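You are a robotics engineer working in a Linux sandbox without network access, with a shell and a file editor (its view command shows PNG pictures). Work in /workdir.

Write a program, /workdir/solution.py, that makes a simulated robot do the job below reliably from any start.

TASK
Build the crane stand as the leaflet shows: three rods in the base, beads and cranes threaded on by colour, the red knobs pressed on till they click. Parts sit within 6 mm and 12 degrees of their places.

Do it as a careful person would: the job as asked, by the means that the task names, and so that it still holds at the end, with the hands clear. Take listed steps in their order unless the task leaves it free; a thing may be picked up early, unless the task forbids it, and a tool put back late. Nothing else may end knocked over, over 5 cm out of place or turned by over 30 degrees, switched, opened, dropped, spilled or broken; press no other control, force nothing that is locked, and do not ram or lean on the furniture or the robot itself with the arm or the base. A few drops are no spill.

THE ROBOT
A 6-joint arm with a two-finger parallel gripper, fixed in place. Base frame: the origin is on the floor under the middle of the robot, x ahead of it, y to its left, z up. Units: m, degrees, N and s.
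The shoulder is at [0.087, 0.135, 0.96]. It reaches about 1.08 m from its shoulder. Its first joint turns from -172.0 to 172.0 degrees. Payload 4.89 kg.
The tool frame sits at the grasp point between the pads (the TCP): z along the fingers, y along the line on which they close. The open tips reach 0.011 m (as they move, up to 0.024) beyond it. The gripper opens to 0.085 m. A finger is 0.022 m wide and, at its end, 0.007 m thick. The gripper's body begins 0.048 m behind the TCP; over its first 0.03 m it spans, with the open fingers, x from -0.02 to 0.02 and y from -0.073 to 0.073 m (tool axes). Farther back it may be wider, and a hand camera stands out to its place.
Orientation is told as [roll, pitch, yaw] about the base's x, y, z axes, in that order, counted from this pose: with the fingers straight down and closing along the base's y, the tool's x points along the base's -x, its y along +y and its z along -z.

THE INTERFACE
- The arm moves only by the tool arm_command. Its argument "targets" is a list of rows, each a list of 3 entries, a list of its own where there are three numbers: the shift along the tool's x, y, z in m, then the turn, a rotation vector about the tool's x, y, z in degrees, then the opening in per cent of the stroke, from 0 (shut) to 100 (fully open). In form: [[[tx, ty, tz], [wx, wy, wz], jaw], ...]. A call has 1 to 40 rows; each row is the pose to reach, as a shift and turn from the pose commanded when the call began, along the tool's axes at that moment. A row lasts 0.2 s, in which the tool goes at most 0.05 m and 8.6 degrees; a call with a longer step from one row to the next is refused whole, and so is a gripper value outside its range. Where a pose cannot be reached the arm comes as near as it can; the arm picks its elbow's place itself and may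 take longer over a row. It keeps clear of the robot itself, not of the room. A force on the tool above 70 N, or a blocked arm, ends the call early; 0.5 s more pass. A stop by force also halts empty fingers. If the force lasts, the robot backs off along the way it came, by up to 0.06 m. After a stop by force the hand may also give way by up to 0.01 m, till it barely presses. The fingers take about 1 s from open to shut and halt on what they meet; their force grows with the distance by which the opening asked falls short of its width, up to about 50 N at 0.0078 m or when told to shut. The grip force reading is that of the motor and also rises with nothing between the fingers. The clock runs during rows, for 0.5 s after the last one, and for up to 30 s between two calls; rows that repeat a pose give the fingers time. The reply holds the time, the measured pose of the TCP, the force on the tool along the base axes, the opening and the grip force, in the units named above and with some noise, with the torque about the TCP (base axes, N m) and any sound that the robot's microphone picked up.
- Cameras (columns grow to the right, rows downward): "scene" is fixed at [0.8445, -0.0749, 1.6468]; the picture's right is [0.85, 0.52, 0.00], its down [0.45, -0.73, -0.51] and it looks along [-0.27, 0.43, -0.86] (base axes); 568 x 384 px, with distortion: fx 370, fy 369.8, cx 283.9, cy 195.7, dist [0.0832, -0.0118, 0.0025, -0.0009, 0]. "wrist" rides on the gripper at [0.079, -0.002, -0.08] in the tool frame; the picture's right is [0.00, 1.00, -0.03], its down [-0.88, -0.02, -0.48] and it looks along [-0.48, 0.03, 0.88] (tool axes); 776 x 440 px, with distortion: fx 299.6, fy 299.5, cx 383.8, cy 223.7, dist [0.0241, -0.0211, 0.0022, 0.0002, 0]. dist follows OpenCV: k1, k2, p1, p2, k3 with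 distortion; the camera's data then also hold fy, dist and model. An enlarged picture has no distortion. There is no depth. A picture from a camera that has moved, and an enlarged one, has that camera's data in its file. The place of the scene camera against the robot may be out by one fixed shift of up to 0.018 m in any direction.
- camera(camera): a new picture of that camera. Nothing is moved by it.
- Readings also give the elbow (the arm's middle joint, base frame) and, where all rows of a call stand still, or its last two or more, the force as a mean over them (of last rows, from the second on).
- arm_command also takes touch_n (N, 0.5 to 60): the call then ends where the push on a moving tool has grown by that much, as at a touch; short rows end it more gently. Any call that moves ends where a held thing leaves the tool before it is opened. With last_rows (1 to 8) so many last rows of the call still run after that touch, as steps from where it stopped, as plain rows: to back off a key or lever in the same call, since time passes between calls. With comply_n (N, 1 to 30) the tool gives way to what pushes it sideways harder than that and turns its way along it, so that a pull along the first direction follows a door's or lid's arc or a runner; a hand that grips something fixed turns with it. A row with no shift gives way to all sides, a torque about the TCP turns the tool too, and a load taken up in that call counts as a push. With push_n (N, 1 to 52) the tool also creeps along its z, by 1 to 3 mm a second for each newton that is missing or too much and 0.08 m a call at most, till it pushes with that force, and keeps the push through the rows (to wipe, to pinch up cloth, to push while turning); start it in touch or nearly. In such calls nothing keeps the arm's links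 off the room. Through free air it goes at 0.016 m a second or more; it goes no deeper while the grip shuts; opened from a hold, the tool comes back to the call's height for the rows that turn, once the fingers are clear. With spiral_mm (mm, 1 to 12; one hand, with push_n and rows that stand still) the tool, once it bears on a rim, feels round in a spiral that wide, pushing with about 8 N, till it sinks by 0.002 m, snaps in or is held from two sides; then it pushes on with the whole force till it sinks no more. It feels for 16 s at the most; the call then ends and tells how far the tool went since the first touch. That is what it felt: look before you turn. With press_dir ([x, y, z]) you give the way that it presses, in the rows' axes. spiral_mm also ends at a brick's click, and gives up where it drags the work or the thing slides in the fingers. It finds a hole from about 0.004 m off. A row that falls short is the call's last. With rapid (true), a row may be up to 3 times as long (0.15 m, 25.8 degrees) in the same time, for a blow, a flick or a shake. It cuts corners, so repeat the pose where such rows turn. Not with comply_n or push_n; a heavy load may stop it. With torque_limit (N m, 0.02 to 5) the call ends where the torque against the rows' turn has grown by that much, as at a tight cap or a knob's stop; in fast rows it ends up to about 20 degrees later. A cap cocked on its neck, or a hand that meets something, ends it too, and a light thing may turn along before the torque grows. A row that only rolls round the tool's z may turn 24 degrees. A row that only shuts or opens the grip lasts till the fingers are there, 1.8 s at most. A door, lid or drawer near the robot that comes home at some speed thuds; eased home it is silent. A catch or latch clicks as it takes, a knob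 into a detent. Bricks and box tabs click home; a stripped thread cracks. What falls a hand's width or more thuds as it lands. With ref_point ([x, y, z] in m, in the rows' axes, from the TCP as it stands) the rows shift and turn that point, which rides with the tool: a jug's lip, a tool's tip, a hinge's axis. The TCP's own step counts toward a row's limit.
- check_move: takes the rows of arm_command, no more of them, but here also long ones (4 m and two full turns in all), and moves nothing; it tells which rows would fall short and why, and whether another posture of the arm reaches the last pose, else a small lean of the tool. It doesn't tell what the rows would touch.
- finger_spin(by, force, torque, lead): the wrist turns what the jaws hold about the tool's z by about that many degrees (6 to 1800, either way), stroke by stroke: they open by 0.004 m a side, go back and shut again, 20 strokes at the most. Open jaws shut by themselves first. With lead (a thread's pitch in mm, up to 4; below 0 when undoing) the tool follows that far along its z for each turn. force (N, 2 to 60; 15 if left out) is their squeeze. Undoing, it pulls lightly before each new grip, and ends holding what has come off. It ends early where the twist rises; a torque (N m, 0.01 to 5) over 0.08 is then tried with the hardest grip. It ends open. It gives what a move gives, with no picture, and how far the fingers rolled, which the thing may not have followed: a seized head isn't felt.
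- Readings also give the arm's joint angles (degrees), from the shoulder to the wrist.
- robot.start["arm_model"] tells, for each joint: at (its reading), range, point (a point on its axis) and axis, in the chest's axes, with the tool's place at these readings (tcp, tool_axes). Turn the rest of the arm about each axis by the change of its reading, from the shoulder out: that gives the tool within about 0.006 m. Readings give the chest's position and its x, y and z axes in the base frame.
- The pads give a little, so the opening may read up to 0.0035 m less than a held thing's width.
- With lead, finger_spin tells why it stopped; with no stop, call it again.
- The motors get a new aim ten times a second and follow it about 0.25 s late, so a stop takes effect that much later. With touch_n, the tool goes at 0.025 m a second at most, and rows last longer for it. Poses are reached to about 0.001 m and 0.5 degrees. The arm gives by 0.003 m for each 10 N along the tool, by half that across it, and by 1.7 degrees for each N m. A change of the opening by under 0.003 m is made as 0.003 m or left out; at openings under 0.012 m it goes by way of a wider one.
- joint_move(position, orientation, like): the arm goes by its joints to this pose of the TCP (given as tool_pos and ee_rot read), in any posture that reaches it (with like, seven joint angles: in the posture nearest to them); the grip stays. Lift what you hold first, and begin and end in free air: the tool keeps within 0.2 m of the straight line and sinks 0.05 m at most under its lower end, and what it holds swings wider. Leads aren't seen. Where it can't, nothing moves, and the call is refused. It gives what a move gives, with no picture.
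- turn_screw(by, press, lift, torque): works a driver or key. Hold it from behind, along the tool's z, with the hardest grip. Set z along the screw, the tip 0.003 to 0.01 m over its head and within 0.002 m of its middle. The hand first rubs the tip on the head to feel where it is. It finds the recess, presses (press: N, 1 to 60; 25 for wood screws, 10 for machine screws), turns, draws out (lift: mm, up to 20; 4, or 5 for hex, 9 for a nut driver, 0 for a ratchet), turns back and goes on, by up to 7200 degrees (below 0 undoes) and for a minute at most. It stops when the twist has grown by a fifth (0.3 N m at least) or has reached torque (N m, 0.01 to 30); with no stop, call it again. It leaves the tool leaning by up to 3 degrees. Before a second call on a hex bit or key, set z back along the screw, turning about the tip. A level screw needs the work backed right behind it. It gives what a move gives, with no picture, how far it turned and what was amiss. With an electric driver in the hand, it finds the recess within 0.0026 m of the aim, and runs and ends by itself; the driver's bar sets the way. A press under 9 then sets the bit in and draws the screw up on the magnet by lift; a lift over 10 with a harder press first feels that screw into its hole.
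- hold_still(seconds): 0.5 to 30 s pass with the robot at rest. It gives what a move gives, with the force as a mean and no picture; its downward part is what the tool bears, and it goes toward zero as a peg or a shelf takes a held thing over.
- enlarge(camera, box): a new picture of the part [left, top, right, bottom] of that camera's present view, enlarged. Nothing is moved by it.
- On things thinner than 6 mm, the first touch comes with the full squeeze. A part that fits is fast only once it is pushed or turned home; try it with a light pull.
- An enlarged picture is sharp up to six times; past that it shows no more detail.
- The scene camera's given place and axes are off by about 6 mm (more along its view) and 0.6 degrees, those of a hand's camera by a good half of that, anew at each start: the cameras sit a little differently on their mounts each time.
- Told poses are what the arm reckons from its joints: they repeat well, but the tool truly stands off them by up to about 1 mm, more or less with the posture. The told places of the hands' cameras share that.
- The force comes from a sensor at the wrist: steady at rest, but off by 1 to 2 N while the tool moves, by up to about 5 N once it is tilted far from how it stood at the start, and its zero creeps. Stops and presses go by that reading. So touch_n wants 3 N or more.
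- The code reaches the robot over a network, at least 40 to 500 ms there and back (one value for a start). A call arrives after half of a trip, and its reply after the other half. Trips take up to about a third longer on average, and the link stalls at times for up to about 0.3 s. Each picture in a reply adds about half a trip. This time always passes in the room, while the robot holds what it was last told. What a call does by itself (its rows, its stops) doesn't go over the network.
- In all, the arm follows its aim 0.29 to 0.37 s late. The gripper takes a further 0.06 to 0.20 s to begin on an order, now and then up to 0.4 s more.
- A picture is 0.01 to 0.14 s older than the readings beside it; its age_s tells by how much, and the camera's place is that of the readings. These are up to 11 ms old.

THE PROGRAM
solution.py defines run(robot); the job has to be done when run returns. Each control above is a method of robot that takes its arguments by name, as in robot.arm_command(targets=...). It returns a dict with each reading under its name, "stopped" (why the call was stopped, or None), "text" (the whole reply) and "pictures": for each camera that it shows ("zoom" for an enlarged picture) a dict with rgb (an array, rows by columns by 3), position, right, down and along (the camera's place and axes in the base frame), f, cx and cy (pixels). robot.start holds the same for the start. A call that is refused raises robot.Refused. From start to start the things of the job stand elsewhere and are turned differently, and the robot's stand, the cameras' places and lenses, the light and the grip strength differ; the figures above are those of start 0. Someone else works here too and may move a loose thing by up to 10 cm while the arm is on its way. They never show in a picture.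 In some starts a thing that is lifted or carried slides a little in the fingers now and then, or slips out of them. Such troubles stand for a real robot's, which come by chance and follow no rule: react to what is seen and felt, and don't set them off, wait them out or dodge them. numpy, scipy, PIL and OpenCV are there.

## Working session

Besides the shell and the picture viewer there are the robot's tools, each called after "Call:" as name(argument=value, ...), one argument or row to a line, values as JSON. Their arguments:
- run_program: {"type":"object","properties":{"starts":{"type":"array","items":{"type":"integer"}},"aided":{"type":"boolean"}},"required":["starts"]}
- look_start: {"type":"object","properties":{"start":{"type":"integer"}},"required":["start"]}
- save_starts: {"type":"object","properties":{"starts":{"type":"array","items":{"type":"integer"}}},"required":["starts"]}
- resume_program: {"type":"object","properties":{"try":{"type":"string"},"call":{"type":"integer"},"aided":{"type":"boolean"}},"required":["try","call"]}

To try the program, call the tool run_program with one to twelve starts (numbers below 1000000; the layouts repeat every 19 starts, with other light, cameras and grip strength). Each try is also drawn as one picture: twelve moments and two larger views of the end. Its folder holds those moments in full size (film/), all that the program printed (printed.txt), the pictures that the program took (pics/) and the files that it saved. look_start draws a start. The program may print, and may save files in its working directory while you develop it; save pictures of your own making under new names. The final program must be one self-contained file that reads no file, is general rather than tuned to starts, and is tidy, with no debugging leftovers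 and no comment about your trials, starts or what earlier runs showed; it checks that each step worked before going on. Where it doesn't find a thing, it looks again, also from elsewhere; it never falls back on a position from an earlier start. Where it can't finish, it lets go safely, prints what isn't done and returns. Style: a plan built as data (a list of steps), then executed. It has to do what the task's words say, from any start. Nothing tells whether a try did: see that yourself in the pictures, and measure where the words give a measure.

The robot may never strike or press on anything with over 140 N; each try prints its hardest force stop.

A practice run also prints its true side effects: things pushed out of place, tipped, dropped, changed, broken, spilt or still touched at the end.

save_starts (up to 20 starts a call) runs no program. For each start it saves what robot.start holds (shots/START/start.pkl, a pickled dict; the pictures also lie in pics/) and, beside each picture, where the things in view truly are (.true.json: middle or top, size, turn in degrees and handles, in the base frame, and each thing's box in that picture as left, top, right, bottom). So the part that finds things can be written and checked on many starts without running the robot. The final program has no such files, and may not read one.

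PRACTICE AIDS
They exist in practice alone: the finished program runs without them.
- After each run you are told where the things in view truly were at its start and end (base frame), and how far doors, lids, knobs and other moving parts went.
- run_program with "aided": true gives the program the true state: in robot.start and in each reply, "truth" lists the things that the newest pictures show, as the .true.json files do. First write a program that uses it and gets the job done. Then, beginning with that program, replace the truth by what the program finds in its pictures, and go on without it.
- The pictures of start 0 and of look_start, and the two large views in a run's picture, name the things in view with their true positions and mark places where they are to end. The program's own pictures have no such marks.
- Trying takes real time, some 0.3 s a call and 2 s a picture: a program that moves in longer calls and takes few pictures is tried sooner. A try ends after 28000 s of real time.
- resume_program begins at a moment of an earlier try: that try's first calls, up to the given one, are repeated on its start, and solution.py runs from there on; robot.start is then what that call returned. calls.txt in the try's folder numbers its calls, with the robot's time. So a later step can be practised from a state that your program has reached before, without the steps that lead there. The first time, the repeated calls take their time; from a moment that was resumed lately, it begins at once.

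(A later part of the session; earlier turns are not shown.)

Call:
run_program(
  starts=[2060,2061,2062,2063,2064,2065,2066,2067,2068,2069,2070,2071],
)

```text
start 2060: the program ran to its end; ended at 1025 s after 493 calls; force stops 0; side effects: none; picture: runs/046_start2060/film.png
truly, at the start (base frame, m): slate crane base middle [0.583, 0.466, 0.757], turned -39.0 degrees; brass rod middle [0.823, 0.335, 0.821], turned -83.0 degrees; white paper bead middle [0.746, 0.243, 0.764], turned -69.0 degrees; small red crane middle [0.391, 0.788, 0.774], turned 49.0 degrees; white paper bead middle [0.714, 0.208, 0.764], turned -104.0 degrees; small green crane middle [0.181, 0.67, 0.767], turned 120.0 degrees; brass rod middle [0.852, 0.302, 0.821], turned -34.0 degrees; white paper bead middle [0.82, 0.165, 0.764], turned -75.0 degrees; small yellow crane middle [0.414, 0.642, 0.774], turned 49.0 degrees; white paper bead middle [0.785, 0.299, 0.764], turned -171.0 degrees; small blue crane middle [0.329, 0.715, 0.774], turned 49.0 degrees; brass rod middle [0.905, 0.291, 0.821], turned -27.0 degrees; white paper bead middle [0.871, 0.158, 0.764], turned 27.0 degrees; small orange crane middle [0.352, 0.569, 0.774], turned 49.0 degrees; white paper bead middle [0.851, 0.228, 0.764], turned 48.0 degrees; small purple crane middle [0.477, 0.715, 0.774], turned 49.0 degrees
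truly, at the end (base frame, m): slate crane base middle [0.583, 0.466, 0.757], turned -39.0 degrees; white paper bead middle [0.67, 0.396, 0.837], turned -64.0 degrees; small red crane middle [0.496, 0.536, 0.818], turned -41.0 degrees; white paper bead middle [0.669, 0.397, 0.782], turned -124.0 degrees; small green crane middle [0.497, 0.535, 0.872], turned -39.0 degrees; white paper bead middle [0.582, 0.466, 0.782], turned -35.0 degrees; small yellow crane middle [0.583, 0.466, 0.818], turned -39.0 degrees; white paper bead middle [0.583, 0.467, 0.837], turned 140.0 degrees; small blue crane middle [0.582, 0.466, 0.872], turned -42.0 degrees; white paper bead middle [0.496, 0.535, 0.782], turned 73.0 degrees; small orange crane middle [0.67, 0.396, 0.818], turned -37.0 degrees; white paper bead middle [0.497, 0.536, 0.837], turned 67.0 degrees; small purple crane middle [0.67, 0.397, 0.872], turned -39.0 degrees; red end knob middle [0.669, 0.396, 0.891], turned -160.0 degrees; red end knob middle [0.497, 0.536, 0.892], turned 6.0 degrees; red end knob middle [0.583, 0.466, 0.891], turned -172.0 degrees
put the knob (middle): it slipped out of the fingers
The crane stand is built.

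start 2061: the program ran to its end; ended at 991 s after 476 calls; force stops 0; side effects: none; picture: runs/046_start2061/film.png
truly, at the start (base frame, m): slate crane base middle [0.644, 0.416, 0.745], turned -169.0 degrees; brass rod middle [0.891, 0.308, 0.811], turned 21.0 degrees; white paper bead middle [0.762, 0.191, 0.752], turned 69.0 degrees; small red crane middle [0.46, 0.769, 0.763], turned 35.0 degrees; white paper bead middle [0.835, 0.29, 0.752], turned -39.0 degrees; small blue crane middle [0.379, 0.712, 0.763], turned 35.0 degrees; brass rod middle [0.941, 0.286, 0.811], turned 172.0 degrees; white paper bead middle [0.824, 0.05, 0.752], turned -109.0 degrees; small yellow crane middle [0.445, 0.616, 0.763], turned 35.0 degrees; white paper bead middle [0.885, 0.278, 0.752], turned -29.0 degrees; small orange crane middle [0.363, 0.56, 0.763], turned 35.0 degrees; brass rod middle [0.991, 0.215, 0.811], turned 92.0 degrees; white paper bead middle [0.874, 0.068, 0.752], turned 154.0 degrees; small green crane middle [0.297, 0.656, 0.763], turned 35.0 degrees; white paper bead middle [0.915, 0.199, 0.752], turned 132.0 degrees; small purple crane middle [0.527, 0.673, 0.763], turned 35.0 degrees
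truly, at the end (base frame, m): slate crane base middle [0.644, 0.416, 0.745], turned -169.0 degrees; white paper bead middle [0.644, 0.416, 0.771], turned 63.0 degrees; small red crane middle [0.531, 0.394, 0.808], turned 11.0 degrees; white paper bead middle [0.531, 0.394, 0.771], turned -29.0 degrees; small blue crane middle [0.532, 0.395, 0.864], turned 10.0 degrees; white paper bead middle [0.532, 0.395, 0.828], turned -80.0 degrees; small yellow crane middle [0.644, 0.416, 0.808], turned 11.0 degrees; white paper bead middle [0.644, 0.416, 0.828], turned -86.0 degrees; small orange crane middle [0.644, 0.416, 0.864], turned 11.0 degrees; white paper bead middle [0.757, 0.438, 0.771], turned 165.0 degrees; small green crane middle [0.757, 0.438, 0.808], turned 11.0 degrees; white paper bead middle [0.758, 0.438, 0.828], turned -172.0 degrees; small purple crane middle [0.757, 0.438, 0.864], turned 11.0 degrees; red end knob middle [0.644, 0.416, 0.884], turned -141.0 degrees; red end knob middle [0.757, 0.438, 0.884], turned -38.0 degrees; red end knob middle [0.531, 0.394, 0.884], turned 146.0 degrees
The crane stand is built.

start 2062: the program ran to its end; ended at 850 s after 472 calls; force stops 0; side effects: none; picture: runs/046_start2062/film.png
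truly, at the start (base frame, m): slate crane base middle [0.634, 0.502, 0.747], turned -76.0 degrees; brass rod middle [0.906, 0.363, 0.811], turned 158.0 degrees; white paper bead middle [0.769, 0.332, 0.746], turned -17.0 degrees; small red crane middle [0.482, 0.818, 0.765], turned 37.0 degrees; white paper bead middle [0.822, 0.183, 0.754], turned 96.0 degrees; small green crane middle [0.246, 0.713, 0.757], turned -52.0 degrees; brass rod middle [0.94, 0.323, 0.811], turned 100.0 degrees; white paper bead middle [0.804, 0.242, 0.754], turned -70.0 degrees; small yellow crane middle [0.473, 0.67, 0.765], turned 37.0 degrees; white paper bead middle [0.878, 0.18, 0.754], turned 146.0 degrees; small blue crane middle [0.406, 0.76, 0.765], turned 37.0 degrees; brass rod middle [0.979, 0.285, 0.811], turned 6.0 degrees; white paper bead middle [0.887, 0.279, 0.754], turned 113.0 degrees; small orange crane middle [0.327, 0.599, 0.757], turned 176.0 degrees; white paper bead middle [0.776, 0.123, 0.754], turned -173.0 degrees; small purple crane middle [0.55, 0.728, 0.765], turned 37.0 degrees
truly, at the end (base frame, m): slate crane base middle [0.634, 0.502, 0.747], turned -76.0 degrees; white paper bead middle [0.606, 0.61, 0.773], turned 19.0 degrees; small red crane middle [0.607, 0.609, 0.808], turned -74.0 degrees; white paper bead middle [0.606, 0.61, 0.827], turned 141.0 degrees; small green crane middle [0.606, 0.61, 0.862], turned -76.0 degrees; white paper bead middle [0.634, 0.502, 0.827], turned -54.0 degrees; small yellow crane middle [0.634, 0.502, 0.808], turned -76.0 degrees; white paper bead middle [0.662, 0.394, 0.773], turned -177.0 degrees; small blue crane middle [0.633, 0.502, 0.862], turned -76.0 degrees; white paper bead middle [0.662,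 0.395, 0.827], turned 85.0 degrees; small orange crane middle [0.661, 0.395, 0.808], turned -76.0 degrees; white paper bead middle [0.633, 0.501, 0.773], turned -143.0 degrees; small purple crane middle [0.662, 0.395, 0.862], turned -76.0 degrees; red end knob middle [0.607, 0.609, 0.882], turned -27.0 degrees; red end knob middle [0.634, 0.502, 0.881], turned 145.0 degrees; red end knob middle [0.662, 0.395, 0.881], turned 56.0 degrees
The crane stand is built.

start 2063: the program ran to its end; ended at 835 s after 476 calls; force stops 0; side effects: none; picture: runs/046_start2063/film.png
truly, at the start (base frame, m): slate crane base middle [0.618, 0.525, 0.747], turned -152.0 degrees; brass rod middle [0.888, 0.376, 0.811], turned 13.0 degrees; white paper bead middle [0.787, 0.246, 0.754], turned -155.0 degrees; small red crane middle [0.451, 0.78, 0.765], turned 43.0 degrees; white paper bead middle [0.852, 0.322, 0.754], turned 136.0 degrees; small purple crane middle [0.538, 0.861, 0.757], turned 68.0 degrees; brass rod middle [0.931, 0.344, 0.811], turned -75.0 degrees; white paper bead middle [0.699, 0.248, 0.754], turned 95.0 degrees; small yellow crane middle [0.459, 0.633, 0.765], turned 43.0 degrees; white paper bead middle [0.83, 0.277, 0.754], turned -14.0 degrees; small orange crane middle [0.389, 0.567, 0.765], turned 43.0 degrees; brass rod middle [0.964, 0.262, 0.811], turned 101.0 degrees; white paper bead middle [0.903, 0.17, 0.754], turned 121.0 degrees; small blue crane middle [0.382, 0.714, 0.765], turned 43.0 degrees; white paper bead middle [0.951, 0.288, 0.754], turned -151.0 degrees; small green crane middle [0.312, 0.649, 0.765], turned 43.0 degrees
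truly, at the end (base frame, m): slate crane base middle [0.618, 0.525, 0.747], turned -152.0 degrees; white paper bead middle [0.618, 0.525, 0.827], turned -154.0 degrees; small red crane middle [0.521, 0.473, 0.808], turned 28.0 degrees; white paper bead middle [0.521, 0.473, 0.773], turned 143.0 degrees; small purple crane middle [0.521, 0.473, 0.862], turned 24.0 degrees; white paper bead middle [0.521, 0.473, 0.827], turned 95.0 degrees; small yellow crane middle [0.618, 0.525, 0.808], turned 28.0 degrees; white paper bead middle [0.714, 0.577, 0.773], turned -5.0 degrees; small orange crane middle [0.618, 0.525, 0.862], turned 28.0 degrees; white paper bead middle [0.619, 0.525, 0.773], turned 125.0 degrees; small blue crane middle [0.714, 0.578, 0.808], turned 28.0 degrees; white paper bead middle [0.715, 0.578, 0.827], turned -106.0 degrees; small green crane middle [0.715, 0.578, 0.862], turned 29.0 degrees; red end knob middle [0.618, 0.525, 0.881], turned 3.0 degrees; red end knob middle [0.521, 0.473, 0.881], turned 41.0 degrees; red end knob middle [0.715, 0.578, 0.881], turned 167.0 degrees
put the knob (middle): it is not where it was seen
The crane stand is built.

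start 2064: the program ran to its end; ended at 887 s after 461 calls; force stops 0; side effects: none; picture: runs/046_start2064/film.png
truly, at the start (base frame, m): slate crane base middle [0.595, 0.428, 0.761], turned -85.0 degrees; brass rod middle [0.869, 0.307, 0.829], turned -115.0 degrees; small red crane middle [0.466, 0.849, 0.771], turned -93.0 degrees; white paper bead middle [0.822, 0.264, 0.768], turned 157.0 degrees; small blue crane middle [0.324, 0.694, 0.779], turned 45.0 degrees; brass rod middle [0.895, 0.276, 0.829], turned 109.0 degrees; white paper bead middle [0.752, 0.178, 0.768], turned 155.0 degrees; small yellow crane middle [0.408, 0.609, 0.779], turned 45.0 degrees; white paper bead middle [0.784, 0.207, 0.768], turned -130.0 degrees; small orange crane middle [0.336, 0.537, 0.779], turned 45.0 degrees; brass rod middle [0.924, 0.216, 0.829], turned 178.0 degrees; white paper bead middle [0.786, 0.11, 0.768], turned 136.0 degrees; small purple crane middle [0.48, 0.681, 0.779], turned 45.0 degrees; white paper bead middle [0.711, 0.111, 0.768], turned -21.0 degrees; small green crane middle [0.172, 0.672, 0.772], turned -150.0 degrees; red end knob middle [0.657, 0.153, 0.765], turned -2.0 degrees
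truly, at the end (base frame, m): slate crane base middle [0.595, 0.428, 0.761], turned -85.0 degrees; white paper bead middle [0.595, 0.428, 0.846], turned 66.0 degrees; small red crane middle [0.585, 0.545, 0.825], turned -85.0 degrees; white paper bead middle [0.605, 0.311, 0.788], turned 163.0 degrees; small blue crane middle [0.585, 0.545, 0.883], turned -85.0 degrees; white paper bead middle [0.595, 0.427, 0.788], turned -162.0 degrees; small yellow crane middle [0.595, 0.428, 0.825], turned -85.0 degrees; white paper bead middle [0.586, 0.545, 0.846], turned -99.0 degrees; small orange crane middle [0.595, 0.428, 0.883], turned -85.0 degrees; white paper bead middle [0.606, 0.31, 0.846], turned 106.0 degrees; small purple crane middle [0.605, 0.31, 0.825], turned -84.0 degrees; white paper bead middle [0.585, 0.545, 0.788], turned 0.0 degrees; small green crane middle [0.605, 0.31, 0.883], turned -85.0 degrees; red end knob middle [0.586, 0.545, 0.904], turned 28.0 degrees; red end knob middle [0.595, 0.427, 0.904], turned 141.0 degrees; red end knob middle [0.605, 0.31, 0.903], turned -139.0 degrees
The crane stand is built.

start 2065: the program ran to its end; ended at 841 s after 463 calls; force stops 0; side effects: none; picture: runs/046_start2065/film.png
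truly, at the start (base frame, m): slate crane base middle [0.569, 0.34, 0.757], turned 23.0 degrees; brass rod middle [0.789, 0.161, 0.821], turned 117.0 degrees; white paper bead middle [0.701, 0.02, 0.763], turned 89.0 degrees; small red crane middle [0.436, 0.641, 0.774], turned 39.0 degrees; white paper bead middle [0.755, 0.157, 0.763], turned -130.0 degrees; small green crane middle [0.285, 0.52, 0.774], turned 39.0 degrees; brass rod middle [0.821, 0.156, 0.821], turned 79.0 degrees; white paper bead middle [0.769, -0.11, 0.763], turned 78.0 degrees; small yellow crane middle [0.432, 0.492, 0.774], turned 39.0 degrees; white paper bead middle [0.753, -0.046, 0.763], turned -77.0 degrees; small orange crane middle [0.356, 0.431, 0.774], turned 39.0 degrees; brass rod middle [0.872, 0.092, 0.821], turned 10.0 degrees; white paper bead middle [0.795, -0.068, 0.763], turned -166.0 degrees; small purple crane middle [0.507, 0.552, 0.774], turned 39.0 degrees; white paper bead middle [0.842, -0.037, 0.763], turned 176.0 degrees; small blue crane middle [0.36, 0.581, 0.774], turned 39.0 degrees
truly, at the end (base frame, m): slate crane base middle [0.569, 0.34, 0.757], turned 23.0 degrees; white paper bead middle [0.671, 0.385, 0.838], turned 149.0 degrees; small red crane middle [0.466, 0.295, 0.818], turned 23.0 degrees; white paper bead middle [0.672, 0.385, 0.782], turned -126.0 degrees; small green crane middle [0.466, 0.295, 0.873], turned 24.0 degrees; white paper bead middle [0.568, 0.34, 0.838], turned 108.0 degrees; small yellow crane middle [0.568, 0.339, 0.818], turned 24.0 degrees; white paper bead middle [0.467, 0.295, 0.782], turned -71.0 degrees; small orange crane middle [0.569, 0.339, 0.873], turned 23.0 degrees; white paper bead middle [0.569,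 0.34, 0.782], turned 170.0 degrees; small purple crane middle [0.672, 0.385, 0.818], turned 23.0 degrees; white paper bead middle [0.467, 0.295, 0.838], turned -153.0 degrees; small blue crane middle [0.672, 0.385, 0.873], turned 24.0 degrees; red end knob middle [0.569, 0.34, 0.892], turned -117.0 degrees; red end knob middle [0.672, 0.385, 0.892], turned 92.0 degrees; red end knob middle [0.466, 0.295, 0.894], turned 110.0 degrees
The crane stand is built.

start 2066: the program ran to its end; ended at 999 s after 489 calls; force stops 0; side effects: none; picture: runs/046_start2066/film.png
truly, at the start (base frame, m): slate crane base middle [0.659, 0.363, 0.761], turned 107.0 degrees; brass rod middle [0.883, 0.31, 0.825], turned -178.0 degrees; white paper bead middle [0.788, 0.09, 0.768], turned -9.0 degrees; small red crane middle [0.529, 0.812, 0.771], turned 43.0 degrees; white paper bead middle [0.828, 0.241, 0.768], turned 118.0 degrees; small green crane middle [0.316, 0.574, 0.779], turned 46.0 degrees; brass rod middle [0.933, 0.283, 0.825], turned 15.0 degrees; white paper bead middle [0.863, 0.159, 0.768], turned 12.0 degrees; small yellow crane middle [0.466, 0.565, 0.779], turned 46.0 degrees; white paper bead middle [0.879, 0.201, 0.768], turned -150.0 degrees; small orange crane middle [0.399, 0.496, 0.779], turned 46.0 degrees; brass rod middle [0.98, 0.233, 0.825], turned 78.0 degrees; white paper bead middle [0.806, 0.204, 0.768], turned -137.0 degrees; small blue crane middle [0.383, 0.644, 0.779], turned 46.0 degrees; white paper bead middle [0.966, 0.162, 0.768], turned -77.0 degrees; small purple crane middle [0.614, 0.745, 0.771], turned 152.0 degrees
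truly, at the end (base frame, m): slate crane base middle [0.659, 0.363, 0.761], turned 107.0 degrees; white paper bead middle [0.627, 0.469, 0.787], turned 11.0 degrees; small red crane middle [0.627, 0.47, 0.822], turned -72.0 degrees; white paper bead middle [0.692, 0.256, 0.787], turned 134.0 degrees; small green crane middle [0.628, 0.47, 0.877], turned -73.0 degrees; white paper bead middle [0.627, 0.47, 0.842], turned -40.0 degrees; small yellow crane middle [0.659, 0.363, 0.822], turned -73.0 degrees; white paper bead middle [0.66, 0.363, 0.787], turned -150.0 degrees; small orange crane middle [0.66, 0.363, 0.877], turned -73.0 degrees; white paper bead middle [0.66, 0.363, 0.842], turned -78.0 degrees; small blue crane middle [0.691, 0.255, 0.822], turned -72.0 degrees; white paper bead middle [0.692, 0.256, 0.842], turned -51.0 degrees; small purple crane middle [0.691, 0.255, 0.877], turned -70.0 degrees; red end knob middle [0.627, 0.47, 0.896], turned 43.0 degrees; red end knob middle [0.659, 0.363, 0.896], turned 116.0 degrees; red end knob middle [0.692, 0.255, 0.896], turned -153.0 degrees
put the knob (right): it slipped out of the fingers
The crane stand is built.

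start 2067: the program ran to its end; ended at 955 s after 463 calls; force stops 0; side effects: none; picture: runs/046_start2067/film.png
truly, at the start (base frame, m): slate crane base middle [0.63, 0.366, 0.747], turned -140.0 degrees; brass rod middle [0.818, 0.328, 0.812], turned 122.0 degrees; white paper bead middle [0.702, 0.235, 0.754], turned -88.0 degrees; small red crane middle [0.415, 0.722, 0.765], turned 46.0 degrees; white paper bead middle [0.788, 0.297, 0.754], turned -56.0 degrees; small blue crane middle [0.346, 0.652, 0.765], turned 46.0 degrees; brass rod middle [0.871, 0.261, 0.812], turned -7.0 degrees; white paper bead middle [0.756, 0.175, 0.754], turned 0.0 degrees; small yellow crane middle [0.428, 0.572, 0.765], turned 46.0 degrees; white paper bead middle [0.701, 0.134, 0.754], turned 18.0 degrees; small purple crane middle [0.528, 0.768, 0.757], turned 36.0 degrees; brass rod middle [0.929, 0.217, 0.812], turned 68.0 degrees; white paper bead middle [0.774, 0.247, 0.754], turned 74.0 degrees; small orange crane middle [0.36, 0.503, 0.765], turned 46.0 degrees; white paper bead middle [0.871, 0.237, 0.754], turned -86.0 degrees; small green crane middle [0.278, 0.583, 0.765], turned 46.0 degrees
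truly, at the end (base frame, m): slate crane base middle [0.63, 0.366, 0.747], turned -140.0 degrees; white paper bead middle [0.631, 0.366, 0.828], turned -91.0 degrees; small red crane middle [0.716, 0.44, 0.809], turned -140.0 degrees; white paper bead middle [0.63, 0.366, 0.773], turned -59.0 degrees; small blue crane middle [0.716, 0.439, 0.864], turned -140.0 degrees; small yellow crane middle [0.631, 0.366, 0.809], turned -139.0 degrees; white paper bead middle [0.716, 0.439, 0.773], turned 50.0 degrees; small purple crane middle [0.631, 0.366, 0.864], turned -140.0 degrees; white paper bead middle [0.717, 0.44, 0.828], turned 94.0 degrees; small orange crane middle [0.544, 0.293, 0.809], turned -140.0 degrees; white paper bead middle [0.545, 0.294, 0.828], turned -86.0 degrees; small green crane middle [0.545, 0.293, 0.864], turned -140.0 degrees; red end knob middle [0.631, 0.366, 0.885], turned -139.0 degrees; red end knob middle [0.545, 0.293, 0.883], turned 88.0 degrees; red end knob middle [0.716, 0.439, 0.883], turned 30.0 degrees; crane board middle [0.387, 0.612, 0.743], turned -44.0 degrees
The crane stand is built.

start 2068: the program ran to its end; ended at 1089 s after 561 calls; force stops 0; side effects: none; picture: runs/046_start2068/film.png
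truly, at the start (base frame, m): slate crane base middle [0.596, 0.53, 0.748], turned 49.0 degrees; brass rod middle [0.896, 0.333, 0.811], turned 0.0 degrees; white paper bead middle [0.727, 0.208, 0.755], turned 152.0 degrees; small red crane middle [0.562, 0.838, 0.758], turned 124.0 degrees; white paper bead middle [0.815, 0.36, 0.747], turned 95.0 degrees; small green crane middle [0.254, 0.701, 0.758], turned 146.0 degrees; white paper bead middle [0.773, 0.178, 0.755], turned -88.0 degrees; small yellow crane middle [0.472, 0.635, 0.765], turned 51.0 degrees; white paper bead middle [0.9, 0.249, 0.755], turned -155.0 degrees; small orange crane middle [0.413, 0.561, 0.765], turned 51.0 degrees; brass rod middle [0.984, 0.256, 0.811], turned -159.0 degrees; white paper bead middle [0.843, 0.129, 0.755], turned -88.0 degrees; small purple crane middle [0.532, 0.709, 0.765], turned 51.0 degrees; white paper bead middle [0.9, 0.147, 0.755], turned -22.0 degrees; small blue crane middle [0.324, 0.762, 0.76], turned -78.0 degrees; red end knob middle [0.787, 0.274, 0.752], turned -113.0 degrees
truly, at the end (base frame, m): slate crane base middle [0.596, 0.53, 0.748], turned 49.0 degrees; white paper bead middle [0.596, 0.529, 0.828], turned 179.0 degrees; small red crane middle [0.523, 0.446, 0.808], turned 51.0 degrees; white paper bead middle [0.596, 0.529, 0.773], turned 85.0 degrees; small green crane middle [0.524, 0.447, 0.862], turned 49.0 degrees; white paper bead middle [0.524, 0.447, 0.828], turned -58.0 degrees; small yellow crane middle [0.596, 0.53, 0.808], turned 52.0 degrees; white paper bead middle [0.668, 0.612, 0.828], turned -93.0 degrees; small orange crane middle [0.596, 0.529, 0.862], turned 48.0 degrees; white paper bead middle [0.523,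 0.447, 0.773], turned -56.0 degrees; small purple crane middle [0.668, 0.612, 0.808], turned 50.0 degrees; white paper bead middle [0.668, 0.612, 0.773], turned 127.0 degrees; small blue crane middle [0.668, 0.612, 0.862], turned 48.0 degrees; red end knob middle [0.523, 0.447, 0.882], turned -53.0 degrees; red end knob middle [0.668, 0.612, 0.881], turned 70.0 degrees; red end knob middle [0.596, 0.529, 0.881], turned 84.0 degrees
put the bead (middle): it is not where it was seen
put the bead (right): it slipped out of the fingers
The crane stand is built.

start 2069: the program ran to its end; ended at 694 s after 272 calls; force stops 0; side effects: none; picture: runs/046_start2069/film.png
truly, at the start (base frame, m): slate crane base middle [0.553, 0.465, 0.748], turned -20.0 degrees; brass rod middle [0.77, 0.326, 0.815], turned -83.0 degrees; white paper bead middle [0.765, 0.117, 0.755], turned -55.0 degrees; small red crane middle [0.35, 0.787, 0.766], turned 40.0 degrees; white paper bead middle [0.735, 0.342, 0.755], turned -130.0 degrees; small green crane middle [0.196, 0.656, 0.766], turned 40.0 degrees; brass rod middle [0.827, 0.327, 0.815], turned 100.0 degrees; white paper bead middle [0.705, 0.206, 0.755], turned -79.0 degrees; small yellow crane middle [0.35, 0.631, 0.766], turned 40.0 degrees; white paper bead middle [0.657, 0.211, 0.755], turned -59.0 degrees; small orange crane middle [0.273, 0.565, 0.766], turned 40.0 degrees; brass rod middle [0.865, 0.279, 0.815], turned -14.0 degrees; white paper bead middle [0.613, 0.142, 0.755], turned -135.0 degrees; small purple crane middle [0.427, 0.696, 0.766], turned 40.0 degrees; white paper bead middle [0.844, 0.189, 0.755], turned -111.0 degrees; small blue crane middle [0.273, 0.722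, 0.766], turned 40.0 degrees
truly, at the end (base frame, m): slate crane base middle [0.553, 0.465, 0.748], turned -20.0 degrees; brass rod middle [0.443, 0.506, 0.815], turned -56.0 degrees; white paper bead middle [0.553, 0.464, 0.774], turned -44.0 degrees; small red crane middle [0.443, 0.506, 0.812], turned -20.0 degrees; white paper bead middle [0.663, 0.424, 0.774], turned -152.0 degrees; small green crane middle [0.196, 0.656, 0.766], turned 40.0 degrees; brass rod middle [0.553, 0.465, 0.815], turned 113.0 degrees; white paper bead middle [0.705, 0.206, 0.755], turned -79.0 degrees; small yellow crane middle [0.35, 0.631, 0.766], turned 40.0 degrees; white paper bead middle [0.657, 0.211, 0.755], turned -59.0 degrees; small orange crane middle [0.273, 0.565, 0.766], turned 40.0 degrees; brass rod middle [0.663, 0.425, 0.815], turned 1.0 degrees; small purple crane middle [0.427, 0.696, 0.766], turned 40.0 degrees; white paper bead middle [0.844, 0.189, 0.755], turned -111.0 degrees; small blue crane middle [0.273, 0.722, 0.766], turned 40.0 degrees; red end knob middle [0.765, 0.165, 0.752], turned -118.0 degrees
put the yellow crane (middle): the hand cannot get at it
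put the yellow crane (middle): the hand cannot get at it
put the yellow crane (middle): the hand cannot get at it
put the yellow crane (middle): the hand cannot get at it
put the yellow crane (middle): the hand cannot get at it
put the yellow crane (middle): the hand cannot get at it
put the yellow crane (middle): the hand cannot get at it
put the yellow crane (middle): the hand cannot get at it
put the yellow crane (middle): the hand cannot get at it
put the yellow crane (middle): the hand cannot get at it
put the yellow crane (middle): the hand cannot get at it
put the yellow crane (middle): the hand cannot get at it
put the yellow crane (middle): the hand cannot get at it
put the yellow crane (middle): the hand cannot get at it
put the yellow crane (middle): the hand cannot get at it
put the yellow crane (middle): the hand cannot get at it
Stopped: gave up on: put the yellow crane (middle). Not done: put the yellow crane (middle); put the purple crane (right); put the bead (left); put the bead (middle); put the bead (right); straighten the cranes; put the green crane (left); put the orange crane (middle); put the blue crane (right); put the knob (left); press the knob (left); put the knob (middle); press the knob (middle); put the knob (right); press the knob (right); straighten the cranes.

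start 2070: the program ran to its end; ended at 1150 s after 490 calls; force stops 0; side effects: none; picture: runs/046_start2070/film.png
truly, at the start (base frame, m): slate crane base middle [0.691, 0.451, 0.754], turned -88.0 degrees; brass rod middle [0.921, 0.334, 0.818], turned -56.0 degrees; white paper bead middle [0.753, 0.24, 0.753], turned 99.0 degrees; small red crane middle [0.513, 0.79, 0.772], turned 49.0 degrees; white paper bead middle [0.839, 0.321, 0.753], turned 157.0 degrees; small blue crane middle [0.449, 0.718, 0.772], turned 49.0 degrees; brass rod middle [0.955, 0.306, 0.818], turned 47.0 degrees; white paper bead middle [0.856, 0.194, 0.761], turned 94.0 degrees; small yellow crane middle [0.535, 0.644, 0.772], turned 49.0 degrees; white paper bead middle [0.844, 0.226, 0.761], turned 46.0 degrees; small orange crane middle [0.471, 0.571, 0.772], turned 49.0 degrees; brass rod middle [1.006, 0.219, 0.818], turned 173.0 degrees; white paper bead middle [0.75, 0.164, 0.761], turned -38.0 degrees; small green crane middle [0.317, 0.693, 0.766], turned 165.0 degrees; white paper bead middle [0.807, 0.136, 0.761], turned 87.0 degrees; small purple crane middle [0.598, 0.716, 0.772], turned 49.0 degrees
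truly, at the end (base frame, m): slate crane base middle [0.691, 0.451, 0.754], turned -88.0 degrees; white paper bead middle [0.695, 0.34, 0.78], turned 90.0 degrees; small red crane middle [0.687, 0.562, 0.815], turned -89.0 degrees; white paper bead middle [0.687, 0.563, 0.78], turned -178.0 degrees; small blue crane middle [0.687, 0.562, 0.87], turned -89.0 degrees; white paper bead middle [0.695, 0.34, 0.834], turned 45.0 degrees; small yellow crane middle [0.691, 0.451, 0.815], turned -88.0 degrees; white paper bead middle [0.691, 0.451, 0.834], turned 102.0 degrees; small orange crane middle [0.691, 0.451, 0.87], turned -88.0 degrees; white paper bead middle [0.691, 0.451, 0.78], turned 1.0 degrees; small green crane middle [0.695, 0.34, 0.815], turned -87.0 degrees; white paper bead middle [0.687, 0.562, 0.834], turned 88.0 degrees; small purple crane middle [0.695, 0.341, 0.87], turned -88.0 degrees; red end knob middle [0.691, 0.451, 0.889], turned 169.0 degrees; red end knob middle [0.695, 0.34, 0.889], turned 55.0 degrees; red end knob middle [0.687, 0.563, 0.89], turned -3.0 degrees
The crane stand is built.

start 2071: the program ran to its end; ended at 970 s after 504 calls; force stops 0; side effects: none; picture: runs/046_start2071/film.png
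truly, at the start (base frame, m): slate crane base middle [0.603, 0.394, 0.754], turned -49.0 degrees; brass rod middle [0.834, 0.298, 0.822], turned -14.0 degrees; white paper bead middle [0.732, 0.181, 0.761], turned -123.0 degrees; small red crane middle [0.49, 0.753, 0.764], turned -126.0 degrees; white paper bead middle [0.725, 0.106, 0.761], turned 120.0 degrees; small purple crane middle [0.431, 0.646, 0.772], turned 47.0 degrees; brass rod middle [0.88, 0.265, 0.822], turned 66.0 degrees; white paper bead middle [0.799, 0.14, 0.761], turned -20.0 degrees; small yellow crane middle [0.362, 0.571, 0.772], turned 47.0 degrees; white paper bead middle [0.785, 0.221, 0.761], turned 8.0 degrees; small orange crane middle [0.292, 0.496, 0.772], turned 47.0 degrees; brass rod middle [0.93, 0.249, 0.822], turned 76.0 degrees; white paper bead middle [0.815, 0.105, 0.761], turned -147.0 degrees; small blue crane middle [0.274, 0.652, 0.772], turned 47.0 degrees; white paper bead middle [0.898, 0.152, 0.761], turned -79.0 degrees; small green crane middle [0.204, 0.577, 0.772], turned 47.0 degrees
truly, at the end (base frame, m): slate crane base middle [0.603, 0.394, 0.754], turned -49.0 degrees; white paper bead middle [0.681, 0.305, 0.839], turned -152.0 degrees; small red crane middle [0.525, 0.483, 0.818], turned -48.0 degrees; white paper bead middle [0.603, 0.394, 0.781], turned 142.0 degrees; small purple crane middle [0.526, 0.483, 0.876], turned -49.0 degrees; white paper bead middle [0.681, 0.305, 0.781], turned 29.0 degrees; small yellow crane middle [0.602, 0.394, 0.818], turned -49.0 degrees; white paper bead middle [0.602, 0.394, 0.839], turned -6.0 degrees; small orange crane middle [0.602, 0.395, 0.876], turned -50.0 degrees; brass rod middle [0.681, 0.305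, 0.822], turned 76.0 degrees; white paper bead middle [0.525, 0.483, 0.839], turned -119.0 degrees; small blue crane middle [0.681, 0.306, 0.818], turned -49.0 degrees; white paper bead middle [0.525, 0.482, 0.781], turned -47.0 degrees; small green crane middle [0.681, 0.306, 0.876], turned -49.0 degrees; red end knob middle [0.681, 0.305, 0.897], turned -128.0 degrees; red end knob middle [0.603, 0.394, 0.896], turned 145.0 degrees
put the knob (left): it slipped out of the fingers
The crane stand is built.
```

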